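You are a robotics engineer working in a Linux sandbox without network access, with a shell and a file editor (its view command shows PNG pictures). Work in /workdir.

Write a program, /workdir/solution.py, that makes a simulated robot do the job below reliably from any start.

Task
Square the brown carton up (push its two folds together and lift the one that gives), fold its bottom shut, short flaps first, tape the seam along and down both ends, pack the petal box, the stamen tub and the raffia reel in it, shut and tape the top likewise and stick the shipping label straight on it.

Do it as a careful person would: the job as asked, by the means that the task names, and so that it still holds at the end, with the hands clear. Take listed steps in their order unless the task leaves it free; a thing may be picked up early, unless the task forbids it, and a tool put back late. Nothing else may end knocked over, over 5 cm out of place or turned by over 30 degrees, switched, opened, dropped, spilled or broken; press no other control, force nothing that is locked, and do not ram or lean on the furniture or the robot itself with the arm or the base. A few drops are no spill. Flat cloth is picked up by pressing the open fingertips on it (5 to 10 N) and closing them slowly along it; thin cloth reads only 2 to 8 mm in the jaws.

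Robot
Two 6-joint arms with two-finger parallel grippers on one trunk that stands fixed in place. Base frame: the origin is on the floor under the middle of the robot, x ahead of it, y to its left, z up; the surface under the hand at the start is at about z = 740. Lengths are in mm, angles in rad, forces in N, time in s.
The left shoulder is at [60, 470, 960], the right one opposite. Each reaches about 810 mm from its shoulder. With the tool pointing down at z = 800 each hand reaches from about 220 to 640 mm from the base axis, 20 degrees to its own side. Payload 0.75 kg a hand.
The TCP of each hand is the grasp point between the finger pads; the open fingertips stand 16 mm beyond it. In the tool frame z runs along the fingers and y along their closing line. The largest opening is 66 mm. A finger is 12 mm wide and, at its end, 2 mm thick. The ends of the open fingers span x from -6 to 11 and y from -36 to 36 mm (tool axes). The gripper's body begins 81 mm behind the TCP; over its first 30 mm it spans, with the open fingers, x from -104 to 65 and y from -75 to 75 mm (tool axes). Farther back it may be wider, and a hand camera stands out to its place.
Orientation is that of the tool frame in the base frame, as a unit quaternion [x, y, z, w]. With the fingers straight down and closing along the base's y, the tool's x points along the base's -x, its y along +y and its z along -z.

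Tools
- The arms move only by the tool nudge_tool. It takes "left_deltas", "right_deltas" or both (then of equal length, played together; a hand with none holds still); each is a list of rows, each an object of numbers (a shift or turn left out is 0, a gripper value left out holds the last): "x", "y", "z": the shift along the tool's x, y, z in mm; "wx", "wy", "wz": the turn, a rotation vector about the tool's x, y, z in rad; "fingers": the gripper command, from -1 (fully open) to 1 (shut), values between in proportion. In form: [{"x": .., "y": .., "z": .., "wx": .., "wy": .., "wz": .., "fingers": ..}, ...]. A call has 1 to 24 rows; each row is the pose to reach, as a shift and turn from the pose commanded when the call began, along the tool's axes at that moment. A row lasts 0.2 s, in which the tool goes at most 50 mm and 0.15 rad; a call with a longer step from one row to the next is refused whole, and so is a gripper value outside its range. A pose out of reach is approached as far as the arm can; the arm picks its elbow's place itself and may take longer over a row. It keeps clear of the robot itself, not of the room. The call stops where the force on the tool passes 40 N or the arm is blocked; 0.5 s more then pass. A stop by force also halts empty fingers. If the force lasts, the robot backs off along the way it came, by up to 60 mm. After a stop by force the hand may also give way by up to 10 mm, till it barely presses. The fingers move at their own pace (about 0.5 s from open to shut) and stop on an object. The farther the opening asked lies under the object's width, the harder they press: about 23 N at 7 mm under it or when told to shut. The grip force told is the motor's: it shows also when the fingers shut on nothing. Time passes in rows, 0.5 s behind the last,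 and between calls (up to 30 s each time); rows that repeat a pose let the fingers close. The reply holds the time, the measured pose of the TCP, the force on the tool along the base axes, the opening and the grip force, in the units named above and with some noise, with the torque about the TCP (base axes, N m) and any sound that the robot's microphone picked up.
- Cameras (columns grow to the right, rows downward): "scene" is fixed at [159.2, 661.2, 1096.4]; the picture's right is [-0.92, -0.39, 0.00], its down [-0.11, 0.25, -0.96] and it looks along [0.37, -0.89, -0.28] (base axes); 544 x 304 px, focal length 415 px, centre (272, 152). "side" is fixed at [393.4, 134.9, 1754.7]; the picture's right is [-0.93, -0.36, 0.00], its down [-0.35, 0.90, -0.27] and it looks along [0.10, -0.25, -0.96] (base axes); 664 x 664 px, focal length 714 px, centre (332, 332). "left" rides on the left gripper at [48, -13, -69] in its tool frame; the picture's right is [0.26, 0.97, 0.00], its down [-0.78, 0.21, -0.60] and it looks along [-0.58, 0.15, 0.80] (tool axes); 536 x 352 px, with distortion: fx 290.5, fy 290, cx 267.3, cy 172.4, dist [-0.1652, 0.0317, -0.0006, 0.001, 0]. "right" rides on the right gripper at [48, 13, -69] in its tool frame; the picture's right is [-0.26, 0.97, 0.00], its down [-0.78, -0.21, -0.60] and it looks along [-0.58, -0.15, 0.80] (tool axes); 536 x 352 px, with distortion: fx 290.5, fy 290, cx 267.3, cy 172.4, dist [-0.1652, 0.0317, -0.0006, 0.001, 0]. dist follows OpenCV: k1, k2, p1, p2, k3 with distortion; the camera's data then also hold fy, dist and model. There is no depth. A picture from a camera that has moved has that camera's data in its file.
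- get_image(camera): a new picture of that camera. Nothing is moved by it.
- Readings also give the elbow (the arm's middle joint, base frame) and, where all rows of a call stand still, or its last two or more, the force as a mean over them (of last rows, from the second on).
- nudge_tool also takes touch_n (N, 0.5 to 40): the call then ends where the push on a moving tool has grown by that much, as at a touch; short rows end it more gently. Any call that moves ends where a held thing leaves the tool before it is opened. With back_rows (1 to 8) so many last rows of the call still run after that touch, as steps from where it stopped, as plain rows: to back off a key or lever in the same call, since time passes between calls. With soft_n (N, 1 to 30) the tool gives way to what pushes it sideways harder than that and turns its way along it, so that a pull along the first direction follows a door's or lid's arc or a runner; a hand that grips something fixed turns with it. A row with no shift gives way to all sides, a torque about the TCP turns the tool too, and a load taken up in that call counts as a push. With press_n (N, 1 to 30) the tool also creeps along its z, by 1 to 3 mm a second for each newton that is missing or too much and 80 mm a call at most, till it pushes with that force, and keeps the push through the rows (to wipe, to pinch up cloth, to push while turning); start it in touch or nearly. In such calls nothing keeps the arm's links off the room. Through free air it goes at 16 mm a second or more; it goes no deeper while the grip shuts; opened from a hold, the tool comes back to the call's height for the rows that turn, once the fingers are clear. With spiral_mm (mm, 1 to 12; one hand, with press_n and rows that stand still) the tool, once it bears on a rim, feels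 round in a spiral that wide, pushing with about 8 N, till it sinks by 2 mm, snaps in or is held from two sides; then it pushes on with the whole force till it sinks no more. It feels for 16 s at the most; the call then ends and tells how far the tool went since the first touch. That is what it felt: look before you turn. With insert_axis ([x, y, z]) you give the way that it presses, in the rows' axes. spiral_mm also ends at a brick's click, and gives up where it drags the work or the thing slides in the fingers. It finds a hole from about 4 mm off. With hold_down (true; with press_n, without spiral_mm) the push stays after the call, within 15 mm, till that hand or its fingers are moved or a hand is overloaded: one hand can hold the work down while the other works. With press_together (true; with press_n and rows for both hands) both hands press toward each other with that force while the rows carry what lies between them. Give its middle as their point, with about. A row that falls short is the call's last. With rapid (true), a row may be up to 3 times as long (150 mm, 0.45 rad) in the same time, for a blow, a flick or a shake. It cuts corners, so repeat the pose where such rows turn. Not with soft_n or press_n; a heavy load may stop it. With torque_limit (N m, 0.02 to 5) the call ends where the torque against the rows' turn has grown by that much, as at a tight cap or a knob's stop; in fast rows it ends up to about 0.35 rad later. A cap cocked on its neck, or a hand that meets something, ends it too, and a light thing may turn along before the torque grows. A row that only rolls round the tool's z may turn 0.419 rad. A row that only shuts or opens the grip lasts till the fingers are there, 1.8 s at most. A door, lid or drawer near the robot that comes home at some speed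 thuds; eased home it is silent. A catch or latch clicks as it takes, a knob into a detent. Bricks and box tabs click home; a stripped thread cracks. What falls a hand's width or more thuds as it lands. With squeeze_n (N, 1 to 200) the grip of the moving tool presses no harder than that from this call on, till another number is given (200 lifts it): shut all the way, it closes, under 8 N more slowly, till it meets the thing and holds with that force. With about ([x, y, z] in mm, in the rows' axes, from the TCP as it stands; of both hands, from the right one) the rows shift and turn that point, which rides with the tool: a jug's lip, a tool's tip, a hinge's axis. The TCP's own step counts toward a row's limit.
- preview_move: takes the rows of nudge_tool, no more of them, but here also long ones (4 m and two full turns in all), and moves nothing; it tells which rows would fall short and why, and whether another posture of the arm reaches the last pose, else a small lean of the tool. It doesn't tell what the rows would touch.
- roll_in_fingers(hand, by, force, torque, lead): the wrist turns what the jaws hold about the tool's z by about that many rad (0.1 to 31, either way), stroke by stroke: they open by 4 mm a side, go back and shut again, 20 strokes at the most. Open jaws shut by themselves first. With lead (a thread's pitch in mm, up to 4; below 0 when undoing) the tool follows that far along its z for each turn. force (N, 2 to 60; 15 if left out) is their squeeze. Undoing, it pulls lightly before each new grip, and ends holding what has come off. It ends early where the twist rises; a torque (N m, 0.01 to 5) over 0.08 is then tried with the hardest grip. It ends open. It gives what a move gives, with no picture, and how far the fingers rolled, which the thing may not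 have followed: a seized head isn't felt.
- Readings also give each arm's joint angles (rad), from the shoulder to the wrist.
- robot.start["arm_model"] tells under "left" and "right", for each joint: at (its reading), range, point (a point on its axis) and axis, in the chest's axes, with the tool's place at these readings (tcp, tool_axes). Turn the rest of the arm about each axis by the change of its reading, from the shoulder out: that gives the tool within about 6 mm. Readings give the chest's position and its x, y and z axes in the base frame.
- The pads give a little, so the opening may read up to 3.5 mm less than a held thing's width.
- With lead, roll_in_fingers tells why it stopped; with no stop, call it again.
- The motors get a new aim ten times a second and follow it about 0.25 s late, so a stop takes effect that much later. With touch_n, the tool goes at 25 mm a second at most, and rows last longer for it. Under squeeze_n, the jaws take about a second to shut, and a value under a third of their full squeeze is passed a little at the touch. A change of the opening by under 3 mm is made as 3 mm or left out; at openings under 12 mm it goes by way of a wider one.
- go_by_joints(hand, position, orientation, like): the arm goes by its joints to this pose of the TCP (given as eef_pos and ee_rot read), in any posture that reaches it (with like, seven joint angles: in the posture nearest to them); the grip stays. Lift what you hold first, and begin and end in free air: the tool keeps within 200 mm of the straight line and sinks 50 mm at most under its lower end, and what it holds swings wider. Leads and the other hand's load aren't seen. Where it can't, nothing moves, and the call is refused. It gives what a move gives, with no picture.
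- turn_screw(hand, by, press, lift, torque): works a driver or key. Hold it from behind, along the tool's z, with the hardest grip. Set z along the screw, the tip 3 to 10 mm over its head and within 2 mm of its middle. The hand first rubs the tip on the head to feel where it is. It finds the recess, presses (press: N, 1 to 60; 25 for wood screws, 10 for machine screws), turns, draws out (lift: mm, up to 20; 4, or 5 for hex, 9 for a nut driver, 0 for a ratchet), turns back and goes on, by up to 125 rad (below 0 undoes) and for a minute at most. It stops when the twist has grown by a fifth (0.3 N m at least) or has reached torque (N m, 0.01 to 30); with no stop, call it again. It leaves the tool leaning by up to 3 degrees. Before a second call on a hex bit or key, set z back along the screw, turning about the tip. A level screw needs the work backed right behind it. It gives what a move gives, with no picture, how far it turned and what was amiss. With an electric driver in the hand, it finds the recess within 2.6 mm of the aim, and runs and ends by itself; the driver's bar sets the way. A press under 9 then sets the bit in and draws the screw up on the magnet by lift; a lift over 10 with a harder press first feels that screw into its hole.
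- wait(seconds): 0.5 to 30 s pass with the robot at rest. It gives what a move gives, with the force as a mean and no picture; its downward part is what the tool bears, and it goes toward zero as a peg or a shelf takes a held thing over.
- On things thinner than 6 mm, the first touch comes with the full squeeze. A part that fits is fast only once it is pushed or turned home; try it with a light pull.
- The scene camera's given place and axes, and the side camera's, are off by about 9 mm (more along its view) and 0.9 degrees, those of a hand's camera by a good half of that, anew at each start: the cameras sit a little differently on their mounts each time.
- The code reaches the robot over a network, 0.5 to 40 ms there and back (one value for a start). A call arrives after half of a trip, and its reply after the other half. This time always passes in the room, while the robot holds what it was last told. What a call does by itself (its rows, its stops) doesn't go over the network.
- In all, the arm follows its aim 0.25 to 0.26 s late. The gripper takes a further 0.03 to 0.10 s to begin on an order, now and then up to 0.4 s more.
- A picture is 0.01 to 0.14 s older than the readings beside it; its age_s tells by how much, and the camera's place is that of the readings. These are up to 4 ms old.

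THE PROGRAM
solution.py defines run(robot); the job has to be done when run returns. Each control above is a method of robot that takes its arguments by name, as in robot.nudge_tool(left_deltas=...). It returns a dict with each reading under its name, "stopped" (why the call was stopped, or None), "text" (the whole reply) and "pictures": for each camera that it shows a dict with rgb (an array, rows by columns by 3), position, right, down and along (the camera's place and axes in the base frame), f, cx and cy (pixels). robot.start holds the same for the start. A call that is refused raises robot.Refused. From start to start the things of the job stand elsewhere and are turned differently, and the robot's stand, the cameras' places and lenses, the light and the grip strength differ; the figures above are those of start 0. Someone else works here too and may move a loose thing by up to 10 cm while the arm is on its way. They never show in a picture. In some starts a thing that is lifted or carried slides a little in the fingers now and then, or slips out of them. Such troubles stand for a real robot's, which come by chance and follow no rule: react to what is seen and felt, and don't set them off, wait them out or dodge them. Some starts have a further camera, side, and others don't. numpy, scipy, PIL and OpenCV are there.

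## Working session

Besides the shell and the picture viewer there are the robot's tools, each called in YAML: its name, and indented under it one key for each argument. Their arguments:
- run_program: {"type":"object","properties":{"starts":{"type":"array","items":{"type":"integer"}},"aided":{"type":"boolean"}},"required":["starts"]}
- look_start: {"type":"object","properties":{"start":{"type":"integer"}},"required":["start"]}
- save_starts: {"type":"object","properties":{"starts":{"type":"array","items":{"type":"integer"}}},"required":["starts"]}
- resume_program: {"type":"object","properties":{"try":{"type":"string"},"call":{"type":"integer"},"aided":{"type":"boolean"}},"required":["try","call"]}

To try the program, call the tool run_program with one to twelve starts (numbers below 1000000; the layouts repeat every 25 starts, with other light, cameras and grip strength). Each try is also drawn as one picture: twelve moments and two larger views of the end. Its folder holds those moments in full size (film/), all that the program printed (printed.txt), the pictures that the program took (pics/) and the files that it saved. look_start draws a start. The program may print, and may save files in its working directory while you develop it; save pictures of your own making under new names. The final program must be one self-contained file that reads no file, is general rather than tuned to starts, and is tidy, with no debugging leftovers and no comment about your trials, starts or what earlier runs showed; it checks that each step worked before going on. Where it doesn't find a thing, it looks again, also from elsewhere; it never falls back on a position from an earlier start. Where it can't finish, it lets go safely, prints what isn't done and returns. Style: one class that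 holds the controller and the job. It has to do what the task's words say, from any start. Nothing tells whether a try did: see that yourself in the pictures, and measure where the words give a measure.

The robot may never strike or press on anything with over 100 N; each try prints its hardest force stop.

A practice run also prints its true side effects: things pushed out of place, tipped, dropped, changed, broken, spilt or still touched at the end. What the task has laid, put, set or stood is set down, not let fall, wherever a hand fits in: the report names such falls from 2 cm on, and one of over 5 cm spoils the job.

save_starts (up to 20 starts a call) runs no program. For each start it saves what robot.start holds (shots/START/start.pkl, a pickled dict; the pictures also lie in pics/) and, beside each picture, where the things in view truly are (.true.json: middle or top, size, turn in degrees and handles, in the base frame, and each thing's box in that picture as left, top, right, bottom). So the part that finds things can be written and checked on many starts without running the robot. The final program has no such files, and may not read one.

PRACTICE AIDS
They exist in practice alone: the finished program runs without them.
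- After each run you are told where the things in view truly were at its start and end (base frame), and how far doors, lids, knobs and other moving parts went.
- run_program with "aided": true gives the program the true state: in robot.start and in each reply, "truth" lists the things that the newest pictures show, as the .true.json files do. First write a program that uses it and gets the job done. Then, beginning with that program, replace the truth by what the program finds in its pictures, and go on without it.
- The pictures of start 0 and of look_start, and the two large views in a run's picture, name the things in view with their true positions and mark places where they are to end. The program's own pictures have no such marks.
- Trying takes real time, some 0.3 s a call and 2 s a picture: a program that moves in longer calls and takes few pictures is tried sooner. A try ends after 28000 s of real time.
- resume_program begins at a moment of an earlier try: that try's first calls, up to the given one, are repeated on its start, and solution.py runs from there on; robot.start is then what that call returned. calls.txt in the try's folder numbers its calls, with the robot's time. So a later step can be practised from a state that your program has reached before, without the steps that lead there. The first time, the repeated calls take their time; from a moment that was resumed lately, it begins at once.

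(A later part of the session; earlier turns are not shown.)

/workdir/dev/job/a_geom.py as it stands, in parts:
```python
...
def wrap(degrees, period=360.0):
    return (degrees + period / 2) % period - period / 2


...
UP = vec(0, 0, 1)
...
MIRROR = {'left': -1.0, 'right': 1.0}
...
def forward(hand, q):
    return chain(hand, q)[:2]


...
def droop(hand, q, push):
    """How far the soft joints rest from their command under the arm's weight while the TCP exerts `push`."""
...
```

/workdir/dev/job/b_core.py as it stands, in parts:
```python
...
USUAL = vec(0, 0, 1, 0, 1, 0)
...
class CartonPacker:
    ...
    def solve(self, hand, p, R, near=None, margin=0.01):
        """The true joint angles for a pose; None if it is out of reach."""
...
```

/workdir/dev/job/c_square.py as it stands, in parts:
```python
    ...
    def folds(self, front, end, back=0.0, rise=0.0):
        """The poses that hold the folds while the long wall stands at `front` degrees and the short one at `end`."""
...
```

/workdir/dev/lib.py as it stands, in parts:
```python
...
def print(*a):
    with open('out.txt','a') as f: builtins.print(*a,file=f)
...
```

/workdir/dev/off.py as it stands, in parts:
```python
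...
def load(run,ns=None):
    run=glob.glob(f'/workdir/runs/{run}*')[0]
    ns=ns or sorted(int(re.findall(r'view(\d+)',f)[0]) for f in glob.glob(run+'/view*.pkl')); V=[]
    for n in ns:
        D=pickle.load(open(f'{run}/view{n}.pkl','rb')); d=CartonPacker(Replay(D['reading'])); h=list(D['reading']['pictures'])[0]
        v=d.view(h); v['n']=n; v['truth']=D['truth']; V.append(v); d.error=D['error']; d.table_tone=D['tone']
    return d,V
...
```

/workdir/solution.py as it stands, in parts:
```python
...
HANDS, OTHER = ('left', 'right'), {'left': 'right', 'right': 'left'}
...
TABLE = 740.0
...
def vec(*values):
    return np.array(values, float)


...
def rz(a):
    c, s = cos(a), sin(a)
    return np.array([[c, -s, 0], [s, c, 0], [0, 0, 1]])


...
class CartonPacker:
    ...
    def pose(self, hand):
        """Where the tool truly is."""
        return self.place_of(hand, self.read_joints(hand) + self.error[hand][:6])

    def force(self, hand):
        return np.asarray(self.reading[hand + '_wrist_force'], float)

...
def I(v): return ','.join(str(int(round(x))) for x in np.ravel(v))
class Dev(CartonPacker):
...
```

```bash
cd /workdir; cat dev/off.py; cat > tmp/st.py <<'E'
import sys,glob,pickle
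sys.path.insert(0,'/workdir')
exec(open('/workdir/solution.py').read())
def state(run,n):
    d=Dev.__new__(Dev); d.__dict__.update(pickle.load(open(glob.glob(f'/workdir/runs/{run}*/state{n}.pkl')[0],'rb'))); return d
def states(run,a,b):
    for n in range(a,b+1):
        if glob.glob(f'/workdir/runs/{run}*/state{n}.pkl'): yield n,state(run,n)
E
cat > tmp/q1.py <<'E'
exec(open('/workdir/tmp/st.py').read())
for n,d in states(sys.argv[1],int(sys.argv[2]),int(sys.argv[3])):
    x,y,yaw,_=d.lying; o=f'{n}'
    for h in HANDS:
        p,R=d.pose(h); tip=(p+16*R[:,2]-vec(x,y,TABLE))@rz(yaw); a=(d.aim[h][0]+16*d.aim[h][1][:,2]-vec(x,y,TABLE))@rz(yaw)
        o+=f' | {h[0]} tip={tip} aim={a} F={I(d.force(h)@rz(yaw))}'
    print(o)
print(d.error)
E
python3 tmp/q1.py 111_start1 84 104
```

```text
"""offline helpers: loads the job code and the views that a run saved"""
import glob,re,sys,os
exec(''.join(open(f).read() for f in sorted(glob.glob('/workdir/dev/job/[a-y]_*.py'))+['/workdir/dev/wrap.py']),globals())
log=print
class Replay:
    def __init__(s,r): s.start=r
    def get_image(s,camera): return s.start
def load(run,ns=None):
    run=glob.glob(f'/workdir/runs/{run}*')[0]
    ns=ns or sorted(int(re.findall(r'view(\d+)',f)[0]) for f in glob.glob(run+'/view*.pkl')); V=[]
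    for n in ns:
        D=pickle.load(open(f'{run}/view{n}.pkl','rb')); d=CartonPacker(Replay(D['reading'])); h=list(D['reading']['pictures'])[0]
        v=d.view(h); v['n']=n; v['truth']=D['truth']; V.append(v); d.error=D['error']; d.table_tone=D['tone']
    return d,V
def picture(v):
    g=np.exp(np.stack([v['tone'][...,1],0*v['light'],v['tone'][...,0]],-1)); g=g/g.mean(2,keepdims=True)*(v['light'][...,None]+4)-4
    return (255*np.clip(g/255,0,1)**0.8).astype(np.uint8)
def overlay(d,v,solids,colour=None,cam=None,zoom=1):
    im=cv2.resize(picture(v),None,fx=zoom,fy=zoom); cam=cam or d.camera(v); m=outline(cam,solids)
    if not len(m): return im
    px=locate(cam,solids,m); o=find_edges(d.shows(v,colour),d.clear(v,colour),px,m[:,3:],3) if colour else np.zeros(len(m))
    for p,k in zip(px,o): cv2.circle(im,tuple(np.round(((p+.5)*zoom-.5)*16).astype(int)),16,(0,255,0) if abs(k)<1.5 else (0,0,255),-1,shift=4)
    return im
sys.path.insert(0,'/workdir/tmp'); from mont import mont
84 | l tip=[ -0.4 133.  176.1] aim=[  0.  134.  172.7] F=-2,7,0 | r tip=[  -0.7 -304.1  181.1] aim=[  -0.  -304.   178.9] F=-7,3,-2
85 | l tip=[ -0.2 133.   48.4] aim=[  0.  134.   42.7] F=1,-1,3 | r tip=[   1.  -303.3   51.6] aim=[  -0.  -304.    48.9] F=2,-2,2
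86 | l tip=[ -0.8 131.5  13.9] aim=[  0.  132.   10.7] F=-2,6,3 | r tip=[  -0.1 -301.3   20.1] aim=[  -0.  -302.    16.9] F=2,-1,2
87 | l tip=[  0.2 124.2   5.5] aim=[  0.  125.    2.7] F=-2,7,3 | r tip=[  -0.5 -294.8   10.5] aim=[  -0.  -295.     8.9] F=1,-2,1
88 | l tip=[  0.  123.9   3.7] aim=[  0.  125.    2.7] F=-3,5,3 | r tip=[  -1.  -294.     8.1] aim=[  -0.  -295.     8.9] F=-7,3,3
89 | l tip=[  0.3 124.5   2.6] aim=[  0.  125.    2.7] F=-2,5,2 | r tip=[   0.2 -294.1    8.5] aim=[  -0.  -295.     8.9] F=-3,1,1
90 | l tip=[ -1.  124.4   2.5] aim=[  0.  125.    2.7] F=1,-1,1 | r tip=[   0.3 -294.6    8.3] aim=[  -0.  -295.     8.9] F=2,-1,-1
91 | l tip=[ -1.  126.2   1.4] aim=[  0.  125.    2.7] F=0,-1,0 | r tip=[  -0.1 -295.5    8.6] aim=[  -0.  -295.     8.9] F=7,-2,-4
92 | l tip=[  0.3 118.5   7.7] aim=[  0.  122.    2.7] F=-2,11,4 | r tip=[  -1.2 -287.7    8.3] aim=[  -0.  -292.     8.9] F=7,-9,-5
93 | l tip=[ -6.7 110.6  11.9] aim=[  0.  122.    2.7] F=-2,6,2 | r tip=[   0.3 -268.2    9. ] aim=[  -0.  -292.     8.9] F=4,-1,-4
94 | l tip=[ -8.4 104.1  16.2] aim=[  0.  122.    2.7] F=0,5,0 | r tip=[   1.2 -256.5   10.2] aim=[  -0.  -292.     8.9] F=5,-2,-4
95 | l tip=[-9.1 99.5 20.1] aim=[  0.  122.    2.7] F=-1,4,1 | r tip=[   1.  -248.7   10.7] aim=[  -0.  -292.     8.9] F=4,-1,-2
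96 | l tip=[-11.5  97.6  21. ] aim=[  0.  122.    2.7] F=1,-4,0 | r tip=[  -2.6 -246.6   11.4] aim=[   0.  -291.8   14.7] F=6,-2,-4
97 | l tip=[-10.5  98.1  20.6] aim=[  0.  122.    2.7] F=1,-5,0 | r tip=[  -2.8 -245.6   17.2] aim=[   0.  -291.5   20.4] F=5,0,-4
98 | l tip=[-10.1 101.3  17.2] aim=[  0.  122.    2.7] F=2,-7,-3 | r tip=[  -2.8 -246.    23.3] aim=[  -0.  -290.9   26.1] F=4,-1,-4
99 | l tip=[-10.7 102.1  16.2] aim=[  0.  122.    2.7] F=2,-6,-2 | r tip=[  -2.8 -244.    32.4] aim=[   0.  -289.6   34.5] F=2,-1,-4
100 | l tip=[-10.2 103.3  15.5] aim=[  0.  122.    2.7] F=2,-6,-4 | r tip=[  -3.6 -242.    41.1] aim=[  -0.  -287.8   42.9] F=1,0,-4
101 | l tip=[ -9.9 103.   15.3] aim=[  0.  122.    2.7] F=2,-7,-4 | r tip=[  -2.4 -240.2   53.3] aim=[  -0.  -284.8   53.9] F=1,-1,-4
102 | l tip=[ -9.2 102.9  15.3] aim=[  0.  122.    2.7] F=2,-7,-5 | r tip=[  -2.7 -234.9   62.9] aim=[  -0.  -281.    64.7] F=0,0,-4
103 | l tip=[ -0.8 119.   17. ] aim=[  0.  122.3  18.2] F=2,-7,-5 | r tip=[  -0.4 -266.7   68.6] aim=[   0.  -278.2   69.5] F=-1,1,-4
104 | l tip=[ -0.1 122.5  45. ] aim=[  0.  122.8  49. ] F=2,-7,-4 | r tip=[   0.4 -262.1   78.4] aim=[   0.  -268.6   79. ] F=3,-1,-3
{'left': array([ 0. ,  0. ,  0. , -0. , -0. ,  0. , -2.7, -1.2,  1.5,  3.1, -6.1, -2.2, -0. ,  0. ,  0. ]), 'right': array([-0. , -0. ,  0. ,  0. ,  0. , -0. ,  2.9,  1.1,  1.9,  3.6, -0.1, -8.3, -0. ,  0. , -0. ])}
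```

```bash
cd /workdir; grep -h -A0 '^\[4[0-9][0-9]\.' runs/05*/out.txt | head; ls runs | wc -l; du -sh runs; df -h /workdir | tail -1
```

```text
[437.5 -13.6  -0.3] [435.0, -15.0, 742.0] 0.0 1712 286 [7.  8.2 0.7] n 55 cpu 1.79062115
--
[435.2 -33.2 -13.7] [433.0, -36.0, 742.0] -14.0 1659 230 [7.1 8.2 0.7] n 55 cpu 1.8030292700000001
--
[409.8 409.1 408.4 408.1 408.2 408.  408.5 409.2 408.9 408.9 408.7]
--
[409.4 409.8 408.4 408.1 408.8 408.7 407.9 406.8 406.2 404.4 402.1]
--
[409.9 409.2 408.8 408.3 408.7 408.  407.7 406.6 406.2 404.3 401.6]
116
1.9G	runs
/dev/vda        252G  4.1G   78G   6% /
```

```bash
cd /workdir; cat dev/job/e_close.py dev/job/f_tape.py
```

```text
    # ------------------------------------------------------------ folding an end shut

    def on_box(self, place, R, grip=None):
        """A waypoint given in the carton's frame: from the middle of its rim, x along the seam."""
        turn = rz(self.box[2])
        return vec(*self.box[:2], self.rim) + turn @ place, turn @ R, grip

    def bear(self, hand, force):
        """Has the hand's next moves exert a force, given in the carton's frame."""
        self.push[hand] = rz(self.box[2]) @ force

    def hinge(self, hand):
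        """The middle of the hinge of the long flap on a hand's side."""
        return -MIRROR[hand] * vec(WIDTH * cos(self.box[3]), WIDTH * sin(self.box[3]) + CARD, 0) / 2

    def square_frame(self, hand):
        """Sets the carton's frame to where it will be once it has come square behind the wall that a hand holds."""
        before = self.hinge(hand)
        self.box[3] = 90
        self.box[:2] += (rz(self.box[2]) @ (before - self.hinge(hand)))[:2]

    def flap_pinch(self, hand, angle, back=0.0, grip=None):
        """The pose that holds the long flap on a hand's side while it is folded in by an angle."""
        turn, (place, R) = rx(-MIRROR[hand] * angle), self.pinch[hand]
        return self.on_box(self.hinge(hand) + turn @ (place - back * R[:, 2]), turn @ R, grip)

    def take_flap(self, hand, along, height, R):
        """Pinches the long flap on a hand's side."""
        self.pinch[hand] = vec(along, 0, height), R
        angle = self.box[LONG_FLAP[hand]]
        p, R, _ = self.flap_pinch(hand, angle, 65)
        self.travel(hand, p + (self.rim + 190 - p[2]) * UP, R)
        self.settle(2, **{hand: (p, R, jaws(44))})
        self.move(**{hand: self.flap_pinch(hand, angle)}, step=12)
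        self.set_grip(hand, SHUT)

    def splay(self, left, right):
        """Bends the long flaps, which both hands hold, so far out that they come to rest at these angles."""
        for angles in ((left / 0.58 - 10, right / 0.58 - 10), (left, right)):
            self.move(**{hand: self.flap_pinch(hand, angle) for hand, angle in zip(HANDS, angles)}, step=10, turn=5)
        self.box[[LONG_FLAP['left'], LONG_FLAP['right']]] = left, right

    def on_short_flap(self, end, angle, across, R, gap=3.0):
        """Shut fingers on the far (1) or near (-1) short flap; they follow its arc and then go straight down.

        Returns the waypoint and the force that it takes.
        """
        inward, radius = vec(-end * cos(angle), 0, -sin(angle)), min(68, 58 / max(sin(angle), 0.1))
        place = vec(end * (END - radius * sin(angle)), across, radius * cos(angle) - CARD) - (gap + CARD / 2) * inward
        return self.on_box(*by_tip(place, R), SHUT), (1 + max(angle, 0) / 25) * inward

    def press_short_flap(self, hand, end, last, stance):
        """Folds a short flap in with a fingertip; `stance(angle)` tells where across it and with what axes.

        The other hand holds its long flap aside till the short one is past, and then against it, which squares the carton.
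        """
        start, other = self.box[SHORT_FLAP[end]], OTHER[hand]

        def guide(angle):
            self.box[LONG_FLAP[other]] = np.interp(angle, (20, 40), (-5, 3))
            return {other: self.flap_pinch(other, self.box[LONG_FLAP[other]])}

        self.move(**guide(start), step=6)
        (p, R, _), _ = self.on_short_flap(end, start, *stance(start), 30)
        self.travel(hand, p + (self.rim + 170 - p[2]) * UP, R)
        self.settle(2, **{hand: (p, R, SHUT)})
        for angle in np.linspace(last, start + 8, int((last - start) / 15) + 1)[::-1]:
            waypoint, force = self.on_short_flap(end, angle, *stance(angle))
            self.bear(hand, force)
            self.move(**{hand: waypoint}, **guide(angle), step=8)
            self.probe()

    def crease(self, end, across, R):
        """The left hand folds a short flap well in, so that it stays half down."""
        self.press_short_flap('left', end, 102, lambda angle: (across, R))
        self.push['left'] = np.zeros(3)
        way = [self.on_short_flap(end, angle, across, R, gap)[0] for angle, gap in ((75, 3), (50, 3), (35, 15))]
        p, R, _ = way[-1]
        self.move(left=way + [(p - 70 * R[:, 2] + 70 * UP, R)], step=20)
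        self.anchor('left')
        self.box[SHORT_FLAP[end]] = 48

    def hold_far_flap(self):
        """The right hand draws the far short flap over and keeps it down."""
        def stance(angle):
            share = np.clip((angle - 10) / 50, 0, 1)
            return 18 * share - 30, tool(90, 30 - 25 * share)

        self.press_short_flap('right', 1, 96, stance)

    def astride(self, y, z, roll, finger, opening=66.0, x=-74.0):
        """The left hand astride its long flap from the near end, by its inner (-1) or outer (1) fingertip."""
        R = tool(-5, 63, roll)
        place = vec(x, y, z) + (finger + 1) / 2 * opening * R[0, 1] * vec(1, 0, 0)
        return self.on_box(*by_tip(place, R, finger * (opening / 2 + 1)), jaws(opening))

    def fold_left_flap(self):
        """The left hand's inner finger keeps the near flap down till the outer one has leaned the long flap over it."""
        self.set_grip('left', OPEN)
        for *station, force in ((40, 56, 0, -1, 66, -74, 0), (36, 25, 0, -1, 66, -80, 3), (30, 1, 0, -1, 66, -90, 8),
                                (26, -3, 35, -1, 66, -92, 13), (24, -4, 62, -1, 66, -92, 16), (24, -4, 72, -1, 56, -92, 16),
                                (24, -4, 76, -1, 45, -92, 16), (24, -4, 78, -1, 34, -92, 16), (24, -4, 78, -1, 23, -92, 15),
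                                (29, 19, 46, 1, 30, -92, 11), (29, 19, 30, 1, 41, -92, 10), (29, 18, 20, 1, 53, -88, 10),
                                (29, 16, 12, 1, 66, -82, 10), (30, 9, -4, 1, 66, -76, 10), (30, 6, -12, 1, 66, -74, 12)):
            self.bear('left', -force * UP)
            self.move(left=self.astride(*station), step=8, turn=5)
            self.probe()
        self.bear('left', -16 * UP)
        self.move(left=[self.astride(30, 6, -12, 1, opening) for opening in (55, 44, 33, 22, 11, 0)]
                  + [self.astride(28, 6, 3, -1, opening) for opening in (0, 11, 22, 33, 44, 55, 66, 66)]
                  + [self.astride(32, 6, -20, -1)], turn=5)
        self.probe()
        self.back_off('right', 0, None, 150)

    def fold_right_flap(self):
        """The right hand pushes its long flap over, against the left hand's outer finger behind the other wall."""
        R = tool(90, 40)

        def at(angle, gap=3.0):
            return self.on_box(*by_tip(vec(-42, -SIDE, 0) + rx(-angle) @ vec(0, -CARD / 2 - gap, 68 - angle / 10), R), SHUT)

        start = self.box[LONG_FLAP['right']]
        p, axes, _ = at(start, 25)
        self.move(right=(p + (self.rim + 150 - p[2]) * UP, axes))
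        self.settle(2, right=at(start, 25))
        for angle, force in ((15, 2), (40, 3), (65, 6), (82, 9), (90, 13)):
            self.bear('right', force * vec(0, cos(angle), -sin(angle)))
            self.move(right=at(angle), step=8)
            self.probe()

    def span_seam(self):
        """The left hand opens across the seam and holds both long flaps down."""
        self.bear('left', -14 * UP)
        self.move(left=[self.astride(28, 6, 4, -1, opening) for opening in (66, 55, 44, 33, 22, 11, 0, 0)]
                  + [self.astride(30, 6, -8, 1, opening) for opening in (0, 11, 22, 33, 44, 56, 56)], turn=5)
        self.probe()
        self.bear('left', -24 * UP)
        self.move(left=self.astride(29, 6, 0, 1, 56), turn=4)
        self.back_off('right', 0, None, 150)
        self.box[4:] = 90

    def prepare_bottom(self):
        """Creases the short flap at the blunt corner, which keeps the tube square from then on."""
        self.find_box('left')
        self.note_pinch('right')
        self.square_frame('right')
        self.crease(1, -66, tool(230, 58))
        self.box[3] = 80
        self.find_box('left')
        self.note_pinch('right')
        self.probe()
        self.carry_box('right', *self.work, SEAM, 22)
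        self.find_box('left')
        self.note_pinch('right')
        self.probe()

    def prepare_top(self):
        """Slides the packed carton back to where both hands can work on it."""
        self.find_box('right')
        self.take_flap('right', 10, 58, tool(0, 15))
        self.carry_box('right', *self.work, SEAM, 0)
        self.find_box('left')
        self.note_pinch('right')
        self.probe()

    def fold_shut(self):
        """Folds the short flaps and then the long ones; the left hand ends holding the seam down."""
        self.square_frame('right')
        self.crease(-1, -58, tool(-35, 48))
        self.find_box('left')
        self.probe()
        self.take_flap('left', -88, 62, tool(0, 62))
        self.box[LONG_FLAP['right']] = -3
        self.back_off('right', 70, jaws(30), 60)
        self.square_frame('left')
        self.hold_far_flap()
        self.fold_left_flap()
        self.fold_right_flap()
        self.span_seam()
        self.probe()

    # ------------------------------------------------------------ taping

    def find_gun(self):
        self.find('right', 'tape gun')
        self.gun = self.things['tape gun']
        if self.gun_home is None or np.linalg.norm(self.gun - self.gun_home) > 25:
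            self.gun_home = self.gun

    def gun_grip(self, pitch=0.0, rise=0.0):
        """The right hand's pose at the handle of the gun where it lies."""
        return placed(GUN_GRIP + rise * UP, *self.gun), rz(self.gun[2]) @ ry(pitch) @ GUN_IN_HAND.T

    @staticmethod
    def held_gun(points, hold):
        """Points of the gun from the TCP, in the gun's nominal axes; `hold` tells how far it has slid and pivoted."""
        return (points - GUN_GRIP) @ ry(hold[3]).T + hold[:3]

    def roller_at(self, x, z, lean, y=0.0):
        """The right hand's pose that has the roller at a place on the carton, the handle leaning toward its near end.

        The gun is canted a little, which keeps the handle's end resting on the hand.
        """
        axes = rx(10) @ frame([0, -1, 0], [sin(lean), 0, -cos(lean)])
        return self.on_box(vec(x, y, z) - axes @ self.held_gun(ROLLER, self.hold), axes @ GUN_IN_HAND.T)

    def carry_way(self):
        """The way of the gun from its place on the table to over the carton."""
        def hanging(place, share, pitch):
            return place, rz(self.gun[2] + share * (self.box[2] - 90 - self.gun[2])) @ ry(pitch) @ GUN_IN_HAND.T

        return [self.gun_grip(24, 90), self.gun_grip(38, 190), hanging(vec(440, -490, 1010), 0.45, 50),
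                hanging(vec(460, -450, self.rim + 160), 0.9, 68), self.roller_at(100, 45, 12, -130)]

    def take_gun(self):
        self.find_gun()
        p, R = self.gun_grip(22)
        self.travel('right', p + 110 * UP, R)
        self.settle(1.5, right=(p + 45 * UP, R, OPEN))
        self.move(right=(p, R), step=15)
        self.set_grip('right', SHUT)
        self.hold = vec(13, 0, 0, 0)
        self.push['right'] = GUN_WEIGHT * UP
        self.move(right=self.carry_way(), step=30)

    def sight_gun(self):
        """Measures with the left camera how the gun has settled in the jaws."""
        p, R = self.pose('right')
        hold = self.measure([self.view('left')], 'gun', lambda at: p + self.held_gun(GUN, at) @ (R @ GUN_IN_HAND).T, self.hold, (6, 3, 4, 3))
        self.hold = self.hold if hold is None else hold

    def roll_to(self, x, z, lean, step):
        """Moves the roller along the seam, making up for how far the arm trails to one side."""
        trail = (self.aim['right'][0] - self.pose('right')[0]) @ rz(self.box[2])[:, 1]
        self.move(right=self.roller_at(x, z, lean, 2 + np.clip(trail, -8, 8)), step=step)
        return self.heard('rip')

    def tape_seam(self):
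        """Rolls the tape on from the middle of the seam to its far end; tells how often it was heard to run."""
        top, runs = CARD / 2 + ROLLER_RADIUS + 2, 0
        self.settle(2, right=self.roller_at(-12, top + 14, 12))
        self.sight_gun()
        self.gprobe()
        self.settle(2, right=self.roller_at(-12, top + 8, 12, 2))
        self.push['right'] = (GUN_WEIGHT - 9) * UP
        for x in range(-12, 121, 11):
            runs += self.roll_to(x, top, 12, 6)
            if x in (-12, 32, 98):
                self.sight_gun()
                self.gprobe()
        self.push['right'] = GUN_WEIGHT * UP
        return runs

    def tape_wall(self):
        """Hooks the roller over the far end and draws it against the wall, harder and harder as the gun gives way."""
        wall, depth, runs = END + CARD / 2 + ROLLER_RADIUS, 17, 0
        self.move(right=self.roller_at(wall + 8, 22, 18), step=12)
        self.settle(2, right=self.roller_at(wall + 8, -6, 18, 2))
        widest = self.opening('right') + 3.5
        for z, lean in ((-6, 18), (-25, 12), (-44, 5)):
            for _ in range(5):
                depth += 8 * (self.opening('right') < widest)
                if self.roll_to(wall - depth, z, lean, 10):
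                    runs += 1
                    break
            self.gprobe()
        self.move(right=[self.roller_at(wall + 5, -40, 8), self.roller_at(wall + 5, 45, 12, -40)], step=15)
        return runs

    def return_gun(self):
        self.gun = self.gun_home - self.hold[0] * rz(self.gun_home[2])[:, 0]
        self.move(right=self.carry_way()[::-1], step=30)
        self.push['right'] = np.zeros(3)
        self.move(right=self.gun_grip(22, 2), step=12)
        self.back_off('right', 0, OPEN, 120)

    def stroke(self, normal, turn, place):
        """The way of shut fingertips that clamp two opposite walls and slide the carton round.

        The left one's wall faces `normal` at first. Each station holds both hands' poses and the way that wall faces.
        """
        half = (END if abs(wrap(normal - self.box[2], 180)) < 45 else SIDE) + CARD / 2
        shares = np.linspace(0, 1, 3 + int(abs(turn) / 20))
        for share, gap, z in [(0, 30, 80), (0, 26, 20), (0, 20, -25), *[(share, 3, -25) for share in shares], (1, 22, -25), (1, 30, 80)]:
            facing, middle = normal + share * turn, vec(*(self.box[:2] + share * (place - self.box[:2])), self.rim + z)
            axes = {'left': tool(-50 - facing / 4, np.interp(facing, (50, 85), (54, 46))), 'right': tool(50 + facing / 4, 42)}
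            out = rz(facing)[:, 0]
            yield {hand: (*by_tip(middle - MIRROR[hand] * (half + gap) * out, axes[hand]), SHUT) for hand in HANDS}, out

    def shove(self, stroke):
        way = [poses for poses, _ in stroke]
        for hand in HANDS:
            self.travel(hand, *way[0][hand][:2])
        self.move(**way[1])
        self.settle(3, **way[2])
        for poses, out in stroke[3:-2]:
            self.push = {hand: MIRROR[hand] * 10 * out for hand in HANDS}
            self.move(**poses, step=12)
        self.probe()
        self.push = {hand: np.zeros(3) for hand in HANDS}
        self.both(way[-2:], step=15)
        self.anchor(*HANDS)
        self.park('left')

    def place_box(self, place, yaw):
        """Brings the shut carton to a place and a heading, by strokes as long as the arms can follow."""
        for _ in range(9):
            turn = yaw - self.box[2]
            if abs(turn) < 5 and np.linalg.norm(place - self.box[:2]) < 15:
                return
            choices = [(normal, np.clip(normal + share * turn, 46, 162) - normal) for share in np.linspace(1, 0, 19)
                       for normal in 40 + (self.box[2] - 40) % 90 + vec(0, 90) if normal < 165]
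            for normal, by in sorted(choices, key=lambda choice: abs(turn - choice[1])):
                stroke = list(self.stroke(normal, by, place))
                if all(self.ease(hand, [poses[hand] for poses, _ in stroke], USUAL) > 0.08 for hand in HANDS):
                    break
            else:
                raise RuntimeError('the carton is out of reach')
            log(' stroke', round(normal), round(by))
            self.shove(stroke)
            self.box[:3] = *place, self.box[2] + by
            self.find_box('right')
        raise RuntimeError('the carton does not stay where it is slid')

    def hold_seam(self):
        """The left hand presses on the near end of the seam."""
        p, R, grip = self.astride(29, 6, 0, 1, 56)
        self.travel('left', p + 80 * UP, R)
        self.settle(2, left=(p + 20 * UP, R, grip))
        self.bear('left', -24 * UP)
        self.move(left=(p, R), step=8)

    def tape(self):
        """Tapes the seam from its middle and down the far end, turns the carton round and does the other half."""
        self.find_box('right')
        for half in range(2):
            if half:
                self.back_off('left', 30, None, 90)
                self.box[2] -= 180
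                self.place_box(self.work, SEAM)
                self.hold_seam()
            self.take_gun()
            log('RUNS', self.tape_seam(), self.tape_wall())
            self.return_gun()
        self.back_off('left', 30, None, 90)
        self.park('left')
        self.find_box('right')
```

```bash
cd /workdir; cat dev/job/g_flip.py dev/job/h_pack.py dev/job/i_label.py
```

```text
    # ------------------------------------------------------------ turning the carton over

    def clamp(self, x, height, roll, tilt, gap):
        """Both hands' open fingertips on the long walls, rolled about the line between them."""
        half = SIDE + CARD / 2 + gap + 6 * cos(tilt)
        return {hand: self.on_box(*by_tip(vec(x, -MIRROR[hand] * half, TABLE + height - self.rim), ry(roll) @ tool(90 * MIRROR[hand], tilt)), jaws(50))
                for hand in HANDS}

    def quarter_turn(self, start, lifted, end):
        """Lifts the carton between the pads' ends, which grip only while level, rolls it a quarter and sets it down."""
        self.settle(1.5, **self.clamp(*start, 90, 90, 7))
        self.move(**self.clamp(*start, 90, 90, 0), step=4)
        for hand in HANDS:
            self.bear(hand, vec(0, 15 * MIRROR[hand], 0))
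        self.move(**self.clamp(*start, 90, 90, -1))
        self.both([self.clamp(*lifted, roll, 90, -1) for roll in (90, 60, 30, 0)] + [self.clamp(end[0], end[1] + 15, 0, 84, -1)], step=12, turn=6)
        self.probe()
        self.move(**self.clamp(*end, 0, 84, -1), step=4)
        self.probe()
        self.push = {hand: np.zeros(3) for hand in HANDS}
        self.move(**self.clamp(*end, 0, 84, 12), step=8)
        self.anchor(*HANDS)

    def turn_over(self):
        """Turns the carton onto its end wall and from there onto its bottom, midway between the goods and the gun."""
        self.place_box(self.flip_place, 4)
        for hand, pose in self.clamp(0, 290, 90, 90, 50).items():
            self.travel(hand, *pose[:2], vec(0, 0, 1, 2, 1, -1))
        self.move(**self.clamp(0, 160, 90, 90, 25))
        self.quarter_turn((0, 145), (-10, 215), (-35, 123))
        self.both([self.clamp(-20, 160, 0, 90, 16), self.clamp(0, 160, 90, 90, 16)])
        self.quarter_turn((0, 156), (-20, 200), (-32, 78))
        self.both([self.clamp(-32, 130, 0, 70, 30), self.clamp(-32, 270, 0, 50, 60)], step=20)
        self.anchor(*HANDS)
        self.rim = TABLE + 2 * HINGE[0] + CARD / 2
        self.box[3:] = 180 - self.box[3], 0, 0, 0, 0

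    # ------------------------------------------------------------ packing

    def slot_way(self, name, tilt):
        """The right hand's way down to a thing's place in the carton, with the gripper's body midway between the flaps."""
        along, across, azimuth, _ = SLOTS[name]
        p, R, _ = self.on_box(vec(along, across, TABLE + 2 * CARD + GRIP_HEIGHT[name] - self.rim), tool(azimuth, tilt))
        return [(p + rise * UP, R) for rise in (self.clear_height - p[2], 190, 25, 0)]

    def stow(self, name):
        """The right hand sets a thing into the carton; tells whether it did."""
        grip = self.pick('right', name, SLOTS[name][3])
        if grip is None:
            return False
        high, before, _ = self.grip_way('right', name, self.things[name], *grip)
        self.move(right=[(before[0] + 25 * UP, before[1]), high], step=25)
        way = self.slot_way(name, grip[1])
        if self.holds('right'):
            self.travel('right', *way[0])
            self.settle(1.5, right=way[1])
        if not self.holds('right'):
            self.back_off('right', 0, OPEN, 40)
            return False
        self.move(right=way[2], step=15)
        self.probe()
        self.set_down('right', *way[3])
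        self.probe()
        self.move(right=way[2::-1], step=20)
        self.anchor('right')
        return True

    def plan_packing(self):
        """The next of the goods, and the left hand's plan to bring it if the right one can't get at any."""
        def worth(name, at):
            return self.best_grip('right', name, at, SLOTS[name][3])[0]

        direct = max((worth(name, self.things[name]), name) for name in self.loose)
        if direct[0] > 0.55:
            return direct[1], None
        near = self.box[:2] + (0, 190)
        good, name, *plan = max((plan[0], name, *plan[1:]) for name in self.loose
                                for plan in [self.plan_shift(name, near, lambda at: worth(name, at) if at[1] < 170 else 0)])
        if max(good, direct[0]) <= 0:
            raise RuntimeError('the goods are out of reach')
        return (name, plan) if good > direct[0] + 0.15 or direct[0] <= 0 else (direct[1], None)

    def pack(self):
        for _ in range(14):
            self.park('right')
            for name in self.loose:
                self.find('left', name)
            name, plan = self.plan_packing()
            if plan:
                self.shift(name, *plan)
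                continue
            self.park('left')
            self.find_box('right')
            if self.stow(name):
                self.loose.remove(name)
            if not self.loose:
                return
        raise RuntimeError('the goods could not be packed')

    # ------------------------------------------------------------ labelling

    @staticmethod
    def label_grip(end, yaw, pitch, slant, roll):
        """The left hand's pose with the label's free end, at a place, between fingers that point down by `pitch`."""
        R = tool(yaw + slant, 90 - pitch, roll)
        return by_tip(end + 21 * rz(yaw)[:, 0], R)

    def label_ways(self, *grip):
        """The left hand's ways to the label and out of the feeder with it, and down onto the carton."""
        x, y, yaw = self.things['label']

        def at_feeder(back, rise):
            return self.label_grip(vec(x, y, TABLE + 74 + rise) - (57 + back) * rz(yaw)[:, 0], yaw, 15, *grip)

        def on_carton(back, rise):
            return self.label_grip(self.on_box(LABEL_PLACE + (-57 - back, 0, rise), DOWN)[0], self.box[2], 22, *grip)

        return ([at_feeder(*station) for station in ((45, 150), (45, 0), (0, 0), (25, 6), (45, 22), (55, 150))],
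                [on_carton(*station) for station in ((-20, 115), (-20, 72), (-20, 56), (-12, 42), (-5, 28), (-1, 15), (0, 6), (26, 9), (45, 30), (60, 120))])

    def best_label_grip(self):
        """The fingers' slant and roll on the label that leave the arm most reach and room."""
        def worth(grip):
            take, lay = self.label_ways(*grip)
            room = self.room(np.concatenate([self.arm_balls('left', *pose) for pose in take[1:5]])[4:], self.prisms()[[1, 2]])
            return min(self.ease('left', take + lay, USUAL) / 0.25, room / 20, 1) - abs(grip[0]) / 200

        return max(itertools.product((0, -15, 15, -30), (90, -90)), key=worth)

    def dab(self, x, y):
        """The right hand's shut fingertips press on a spot of the label and stay there."""
        def at(rise):
            return self.on_box(*by_tip(LABEL_PLACE + (x, y, rise), tool(120, 20)), SHUT)

        self.push['right'] = np.zeros(3)
        p, R = self.aim['right']
        if p[2] > self.rim + 80:
            self.travel('right', *at(110)[:2])
        else:
            self.move(right=(p + 22 * UP, R))
        self.settle(3, right=at(18))
        self.bear('right', -8 * UP)
        self.move(right=at(1), step=6)

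    def label(self):
        """The left hand lays the label on a long flap, along the seam, and the right one presses it down."""
        self.park('right')
        self.find('left', 'label')
        grip = self.best_label_grip()
        log(' label grip', grip)
        take, lay = self.label_ways(*grip)
        self.travel('left', *take[0])
        self.move(left=(*take[1], jaws(34)))
        self.settle(1.5, left=take[1])
        self.move(left=take[2], step=10)
        self.set_grip('left', SHUT)
        self.move(left=take[3:], step=12)
        self.move(left=lay[0], step=25)
        self.settle(1, left=lay[1])
        self.move(left=lay[2:7], step=6)
        self.dab(30, 0)
        self.set_grip('left', jaws(8))
        self.move(left=lay[7:9], step=6)
        self.move(left=lay[9])
        self.anchor('left')
        self.park('left')
        for x, y in ((0, 0), (-38, 0), (-42, 24), (0, 24), (42, 24), (42, -24), (0, -24), (-42, -24)):
            self.dab(x, y)
        self.back_off('right', 0, None, 130)
```

```bash
cd /workdir; cat tmp/o8.py | head -40; cat > tmp/q2.py <<'E'
exec(open('/workdir/dev/off.py').read())
L=pickle.load(open('/workdir/tmp/layouts.pkl','rb'))
print(type(L), L[0] if not isinstance(L,dict) else list(L.items())[0])
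E
python3 tmp/q2.py | cut -c1-1200
```

```text
exec(open('/workdir/dev/off.py').read())
import time
L=pickle.load(open('/workdir/tmp/layouts.pkl','rb'))
d,V=load('101'); d.error={h:np.zeros(15) for h in HANDS}
def shift(name,at,tilt):
    global o
    o+=' | %s %s(%d) L%.1f->%s(%d)'%(name[0],I(d.things[name]),d.leeway(name,d.things[name]),d.best_grip('left',name,d.things[name],[tilt])[0],I(at),d.leeway(name,at)); d.things[name]=at
d.shift=shift; d.find=lambda *a:None; d.park=lambda *a:None
for k in range(25):
    T=L[k]; xc,yc=T['brown carton']['centre'][:2]; d.middle=vec(xc,yc); d.loose=list(GOODS); d.lying=vec(xc,yc,wrap(T['brown carton']['yaw']+90),2); d.box=None
    d.things={n:vec(*T[n]['centre'][:2],wrap(T[n]['yaw'],180)) for n in GOODS}; d.things['label']=vec(*T['shipping label']['centre'][:2],T['shipping label']['yaw']+90)
    d.work=vec(np.clip(xc-20,410,480),-140); gy=T['red tape gun']['centre'][1]+15 if 'red tape gun' in T else yc-400; d.flip_place=vec(d.work[0],np.clip(gy+300,-200,-140))
    o=f'{k}'; t=time.time(); d.clear_goods(); o+=' left:'+I([d.leeway(n,d.things[n]) for n in GOODS])
    d.rim=843.3; d.box=vec(d.work[0]-8,d.flip_place[1],4,90,0,0,0,0); o+=' pack'
    try:
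      for _ in range(8):
        if not d.loose: break
        name,plan=d.plan_packing()
        if plan: o+=' L%.1f'%(d.best_grip('left',name,d.things[name],plan[1:])[0]); d.things[name]=plan[0]
        else: o+=' %s%.1f'%(name[0],d.best_grip('right',name,d.things[name],SLOTS[name][3])[0]); d.loose.remove(name)
    except RuntimeError as e: o+=str(e)
    d.box=vec(*d.work,-20,90,90,90,90,90); d.loose=[]; g=d.best_label_grip(); take,lay=d.label_ways(*g)
    o+=f' label {g} e%.2f r%d'%(d.ease('left',take+lay,USUAL),d.room(np.concatenate([d.arm_balls('left',*pose) for pose in take[1:5]]),d.prisms()[[1,2]]))
    print(o,'%.0fs'%(time.time()-t))
<class 'dict'> (0, {'brown carton': {'name': 'brown carton', 'centre': [514.0, -193.0, 742.0], 'size': [240.0, 101.0, 4.0], 'yaw': -102.0, 'tilt': 0, 'foot_top_z': [740.0, 743.0]}, 'petal box': {'name': 'petal box', 'centre': [454.0, 122.0, 760.0], 'size': [120.0, 52.0, 40.0], 'yaw': -87.0, 'tilt': 0, 'foot_top_z': [740.0, 780.0], 'box': [180, 95, 279, 155]}, 'brown carton inside': {'name': 'brown carton inside', 'top': [471.0, -183.0, 828.0], 'size': [228.0, 158.0], 'yaw': -102.0}, 'stamen tub': {'name': 'stamen tub', 'centre': [497.0, 229.0, 769.0], 'size': [53.0, 53.0, 58.0], 'yaw': -86.0, 'tilt': 0, 'foot_top_z': [740.0, 798.0], 'box': [281, 145, 322, 197]}, 'raffia reel': {'name': 'raffia reel', 'centre': [535.0, 112.0, 765.0], 'size': [48.0, 48.0, 51.0], 'yaw': -92.0, 'tilt': 0, 'foot_top_z': [740.0, 791.0], 'box': [193, 153, 232, 202]}, 'shipping label': {'name': 'shipping label', 'centre': [615.0, 104.0, 815.0], 'size': [76.0, 114.0, 0.0], 'yaw': -88.0, 'tilt': 0, 'foot_top_z': [814.0, 816.0], 'box': [171, 207, 229, 269]}, 'brown carton front bottom flap': {'name': 'brown carton front bottom flap', 'centre': [423.0, -173.0,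 742.0], 'handles': [[397.0, -127.0, 742.0]], 'move
```

```bash
cd /workdir; cat > tmp/q2.py <<'E'
exec(open('/workdir/dev/off.py').read())
L=pickle.load(open('/workdir/tmp/layouts.pkl','rb'))
d,V=load('101'); d.error={h:np.zeros(15) for h in HANDS}
for k in range(25):
    T=L[k]; xc,yc=T['brown carton']['centre'][:2]; d.lying=vec(xc,yc,wrap(T['brown carton']['yaw']+90),2); o=f'{k:2d} {I(d.lying[:3]):14s}'
    for h,(p,R,_) in d.folds(0,2).items():
        q=d.solve(h,p,R,USUAL); f=MIRROR[h]*rz(d.lying[2])[:,1]*10
        c=forward(h,q-droop(h,q,f)+droop(h,q,0*f)); dp=(c[0]+16*c[1][:,2]-p-16*R[:,2])@rz(d.lying[2])
        c=forward(h,q-droop(h,q,-10*UP)+droop(h,q,0*f)); dz=(c[0]+16*c[1][:,2]-p-16*R[:,2])@rz(d.lying[2])
        o+=f' {h[0]} push {dp} down {dz} q5={q[4]:.2f} lean {np.degrees(np.arcsin((R[:,2]@rz(d.lying[2]))[0])):.0f}'
    print(o)
E
python3 tmp/q2.py
```

```text
 0 514,-193,-12   l push [-14.1 -23.5   5.9] down [ -6.4   6.2 -21.4] q5=0.23 lean 46 r push [-2.2 11.   0.7] down [-4.7 -0.7 -5.8] q5=0.77 lean -0
 1 392,-128,17    l push [-2.2 -7.5  7.5] down [ -2.8   7.8 -12.9] q5=0.33 lean 0 r push [-0.2 13.7 -0.4] down [-4.8  0.5 -6.8] q5=0.99 lean 0
 2 435,-215,0     l push [-10.6 -12.6   7.3] down [ -5.2   7.8 -18.9] q5=0.49 lean 17 r push [-1.1 11.4 -0.3] down [-4.3  0.4 -5.4] q5=0.88 lean 0
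 3 535,-165,0     l push [-13.8 -17.7   6.4] down [ -5.1   6.7 -19.6] q5=0.40 lean 46 r push [-1.2 16.5  0.4] down [-5.7 -0.3 -8.7] q5=1.01 lean 0
 4 481,-191,3     l push [-11.  -12.9   7.2] down [ -5.4   7.7 -19.1] q5=0.51 lean 17 r push [-0.5 14.4 -0.1] down [-5.1  0.3 -7.3] q5=0.98 lean -0AttributeError: 'NoneType' object has no attribute 'degrees'

The above exception was the direct cause of the following exception:

Traceback (most recent call last):
  File "/workdir/tmp/q2.py", line 8, in <module>
    c=forward(h,q-droop(h,q,f)+droop(h,q,0*f)); dp=(c[0]+16*c[1][:,2]-p-16*R[:,2])@rz(d.lying[2])
                  ~~~~~^^^^^^^
  File "<string>", line 144, in droop
  File "<string>", line 107, in chain
TypeError: loop of ufunc does not support argument 0 of type NoneType which has no callable degrees method
```

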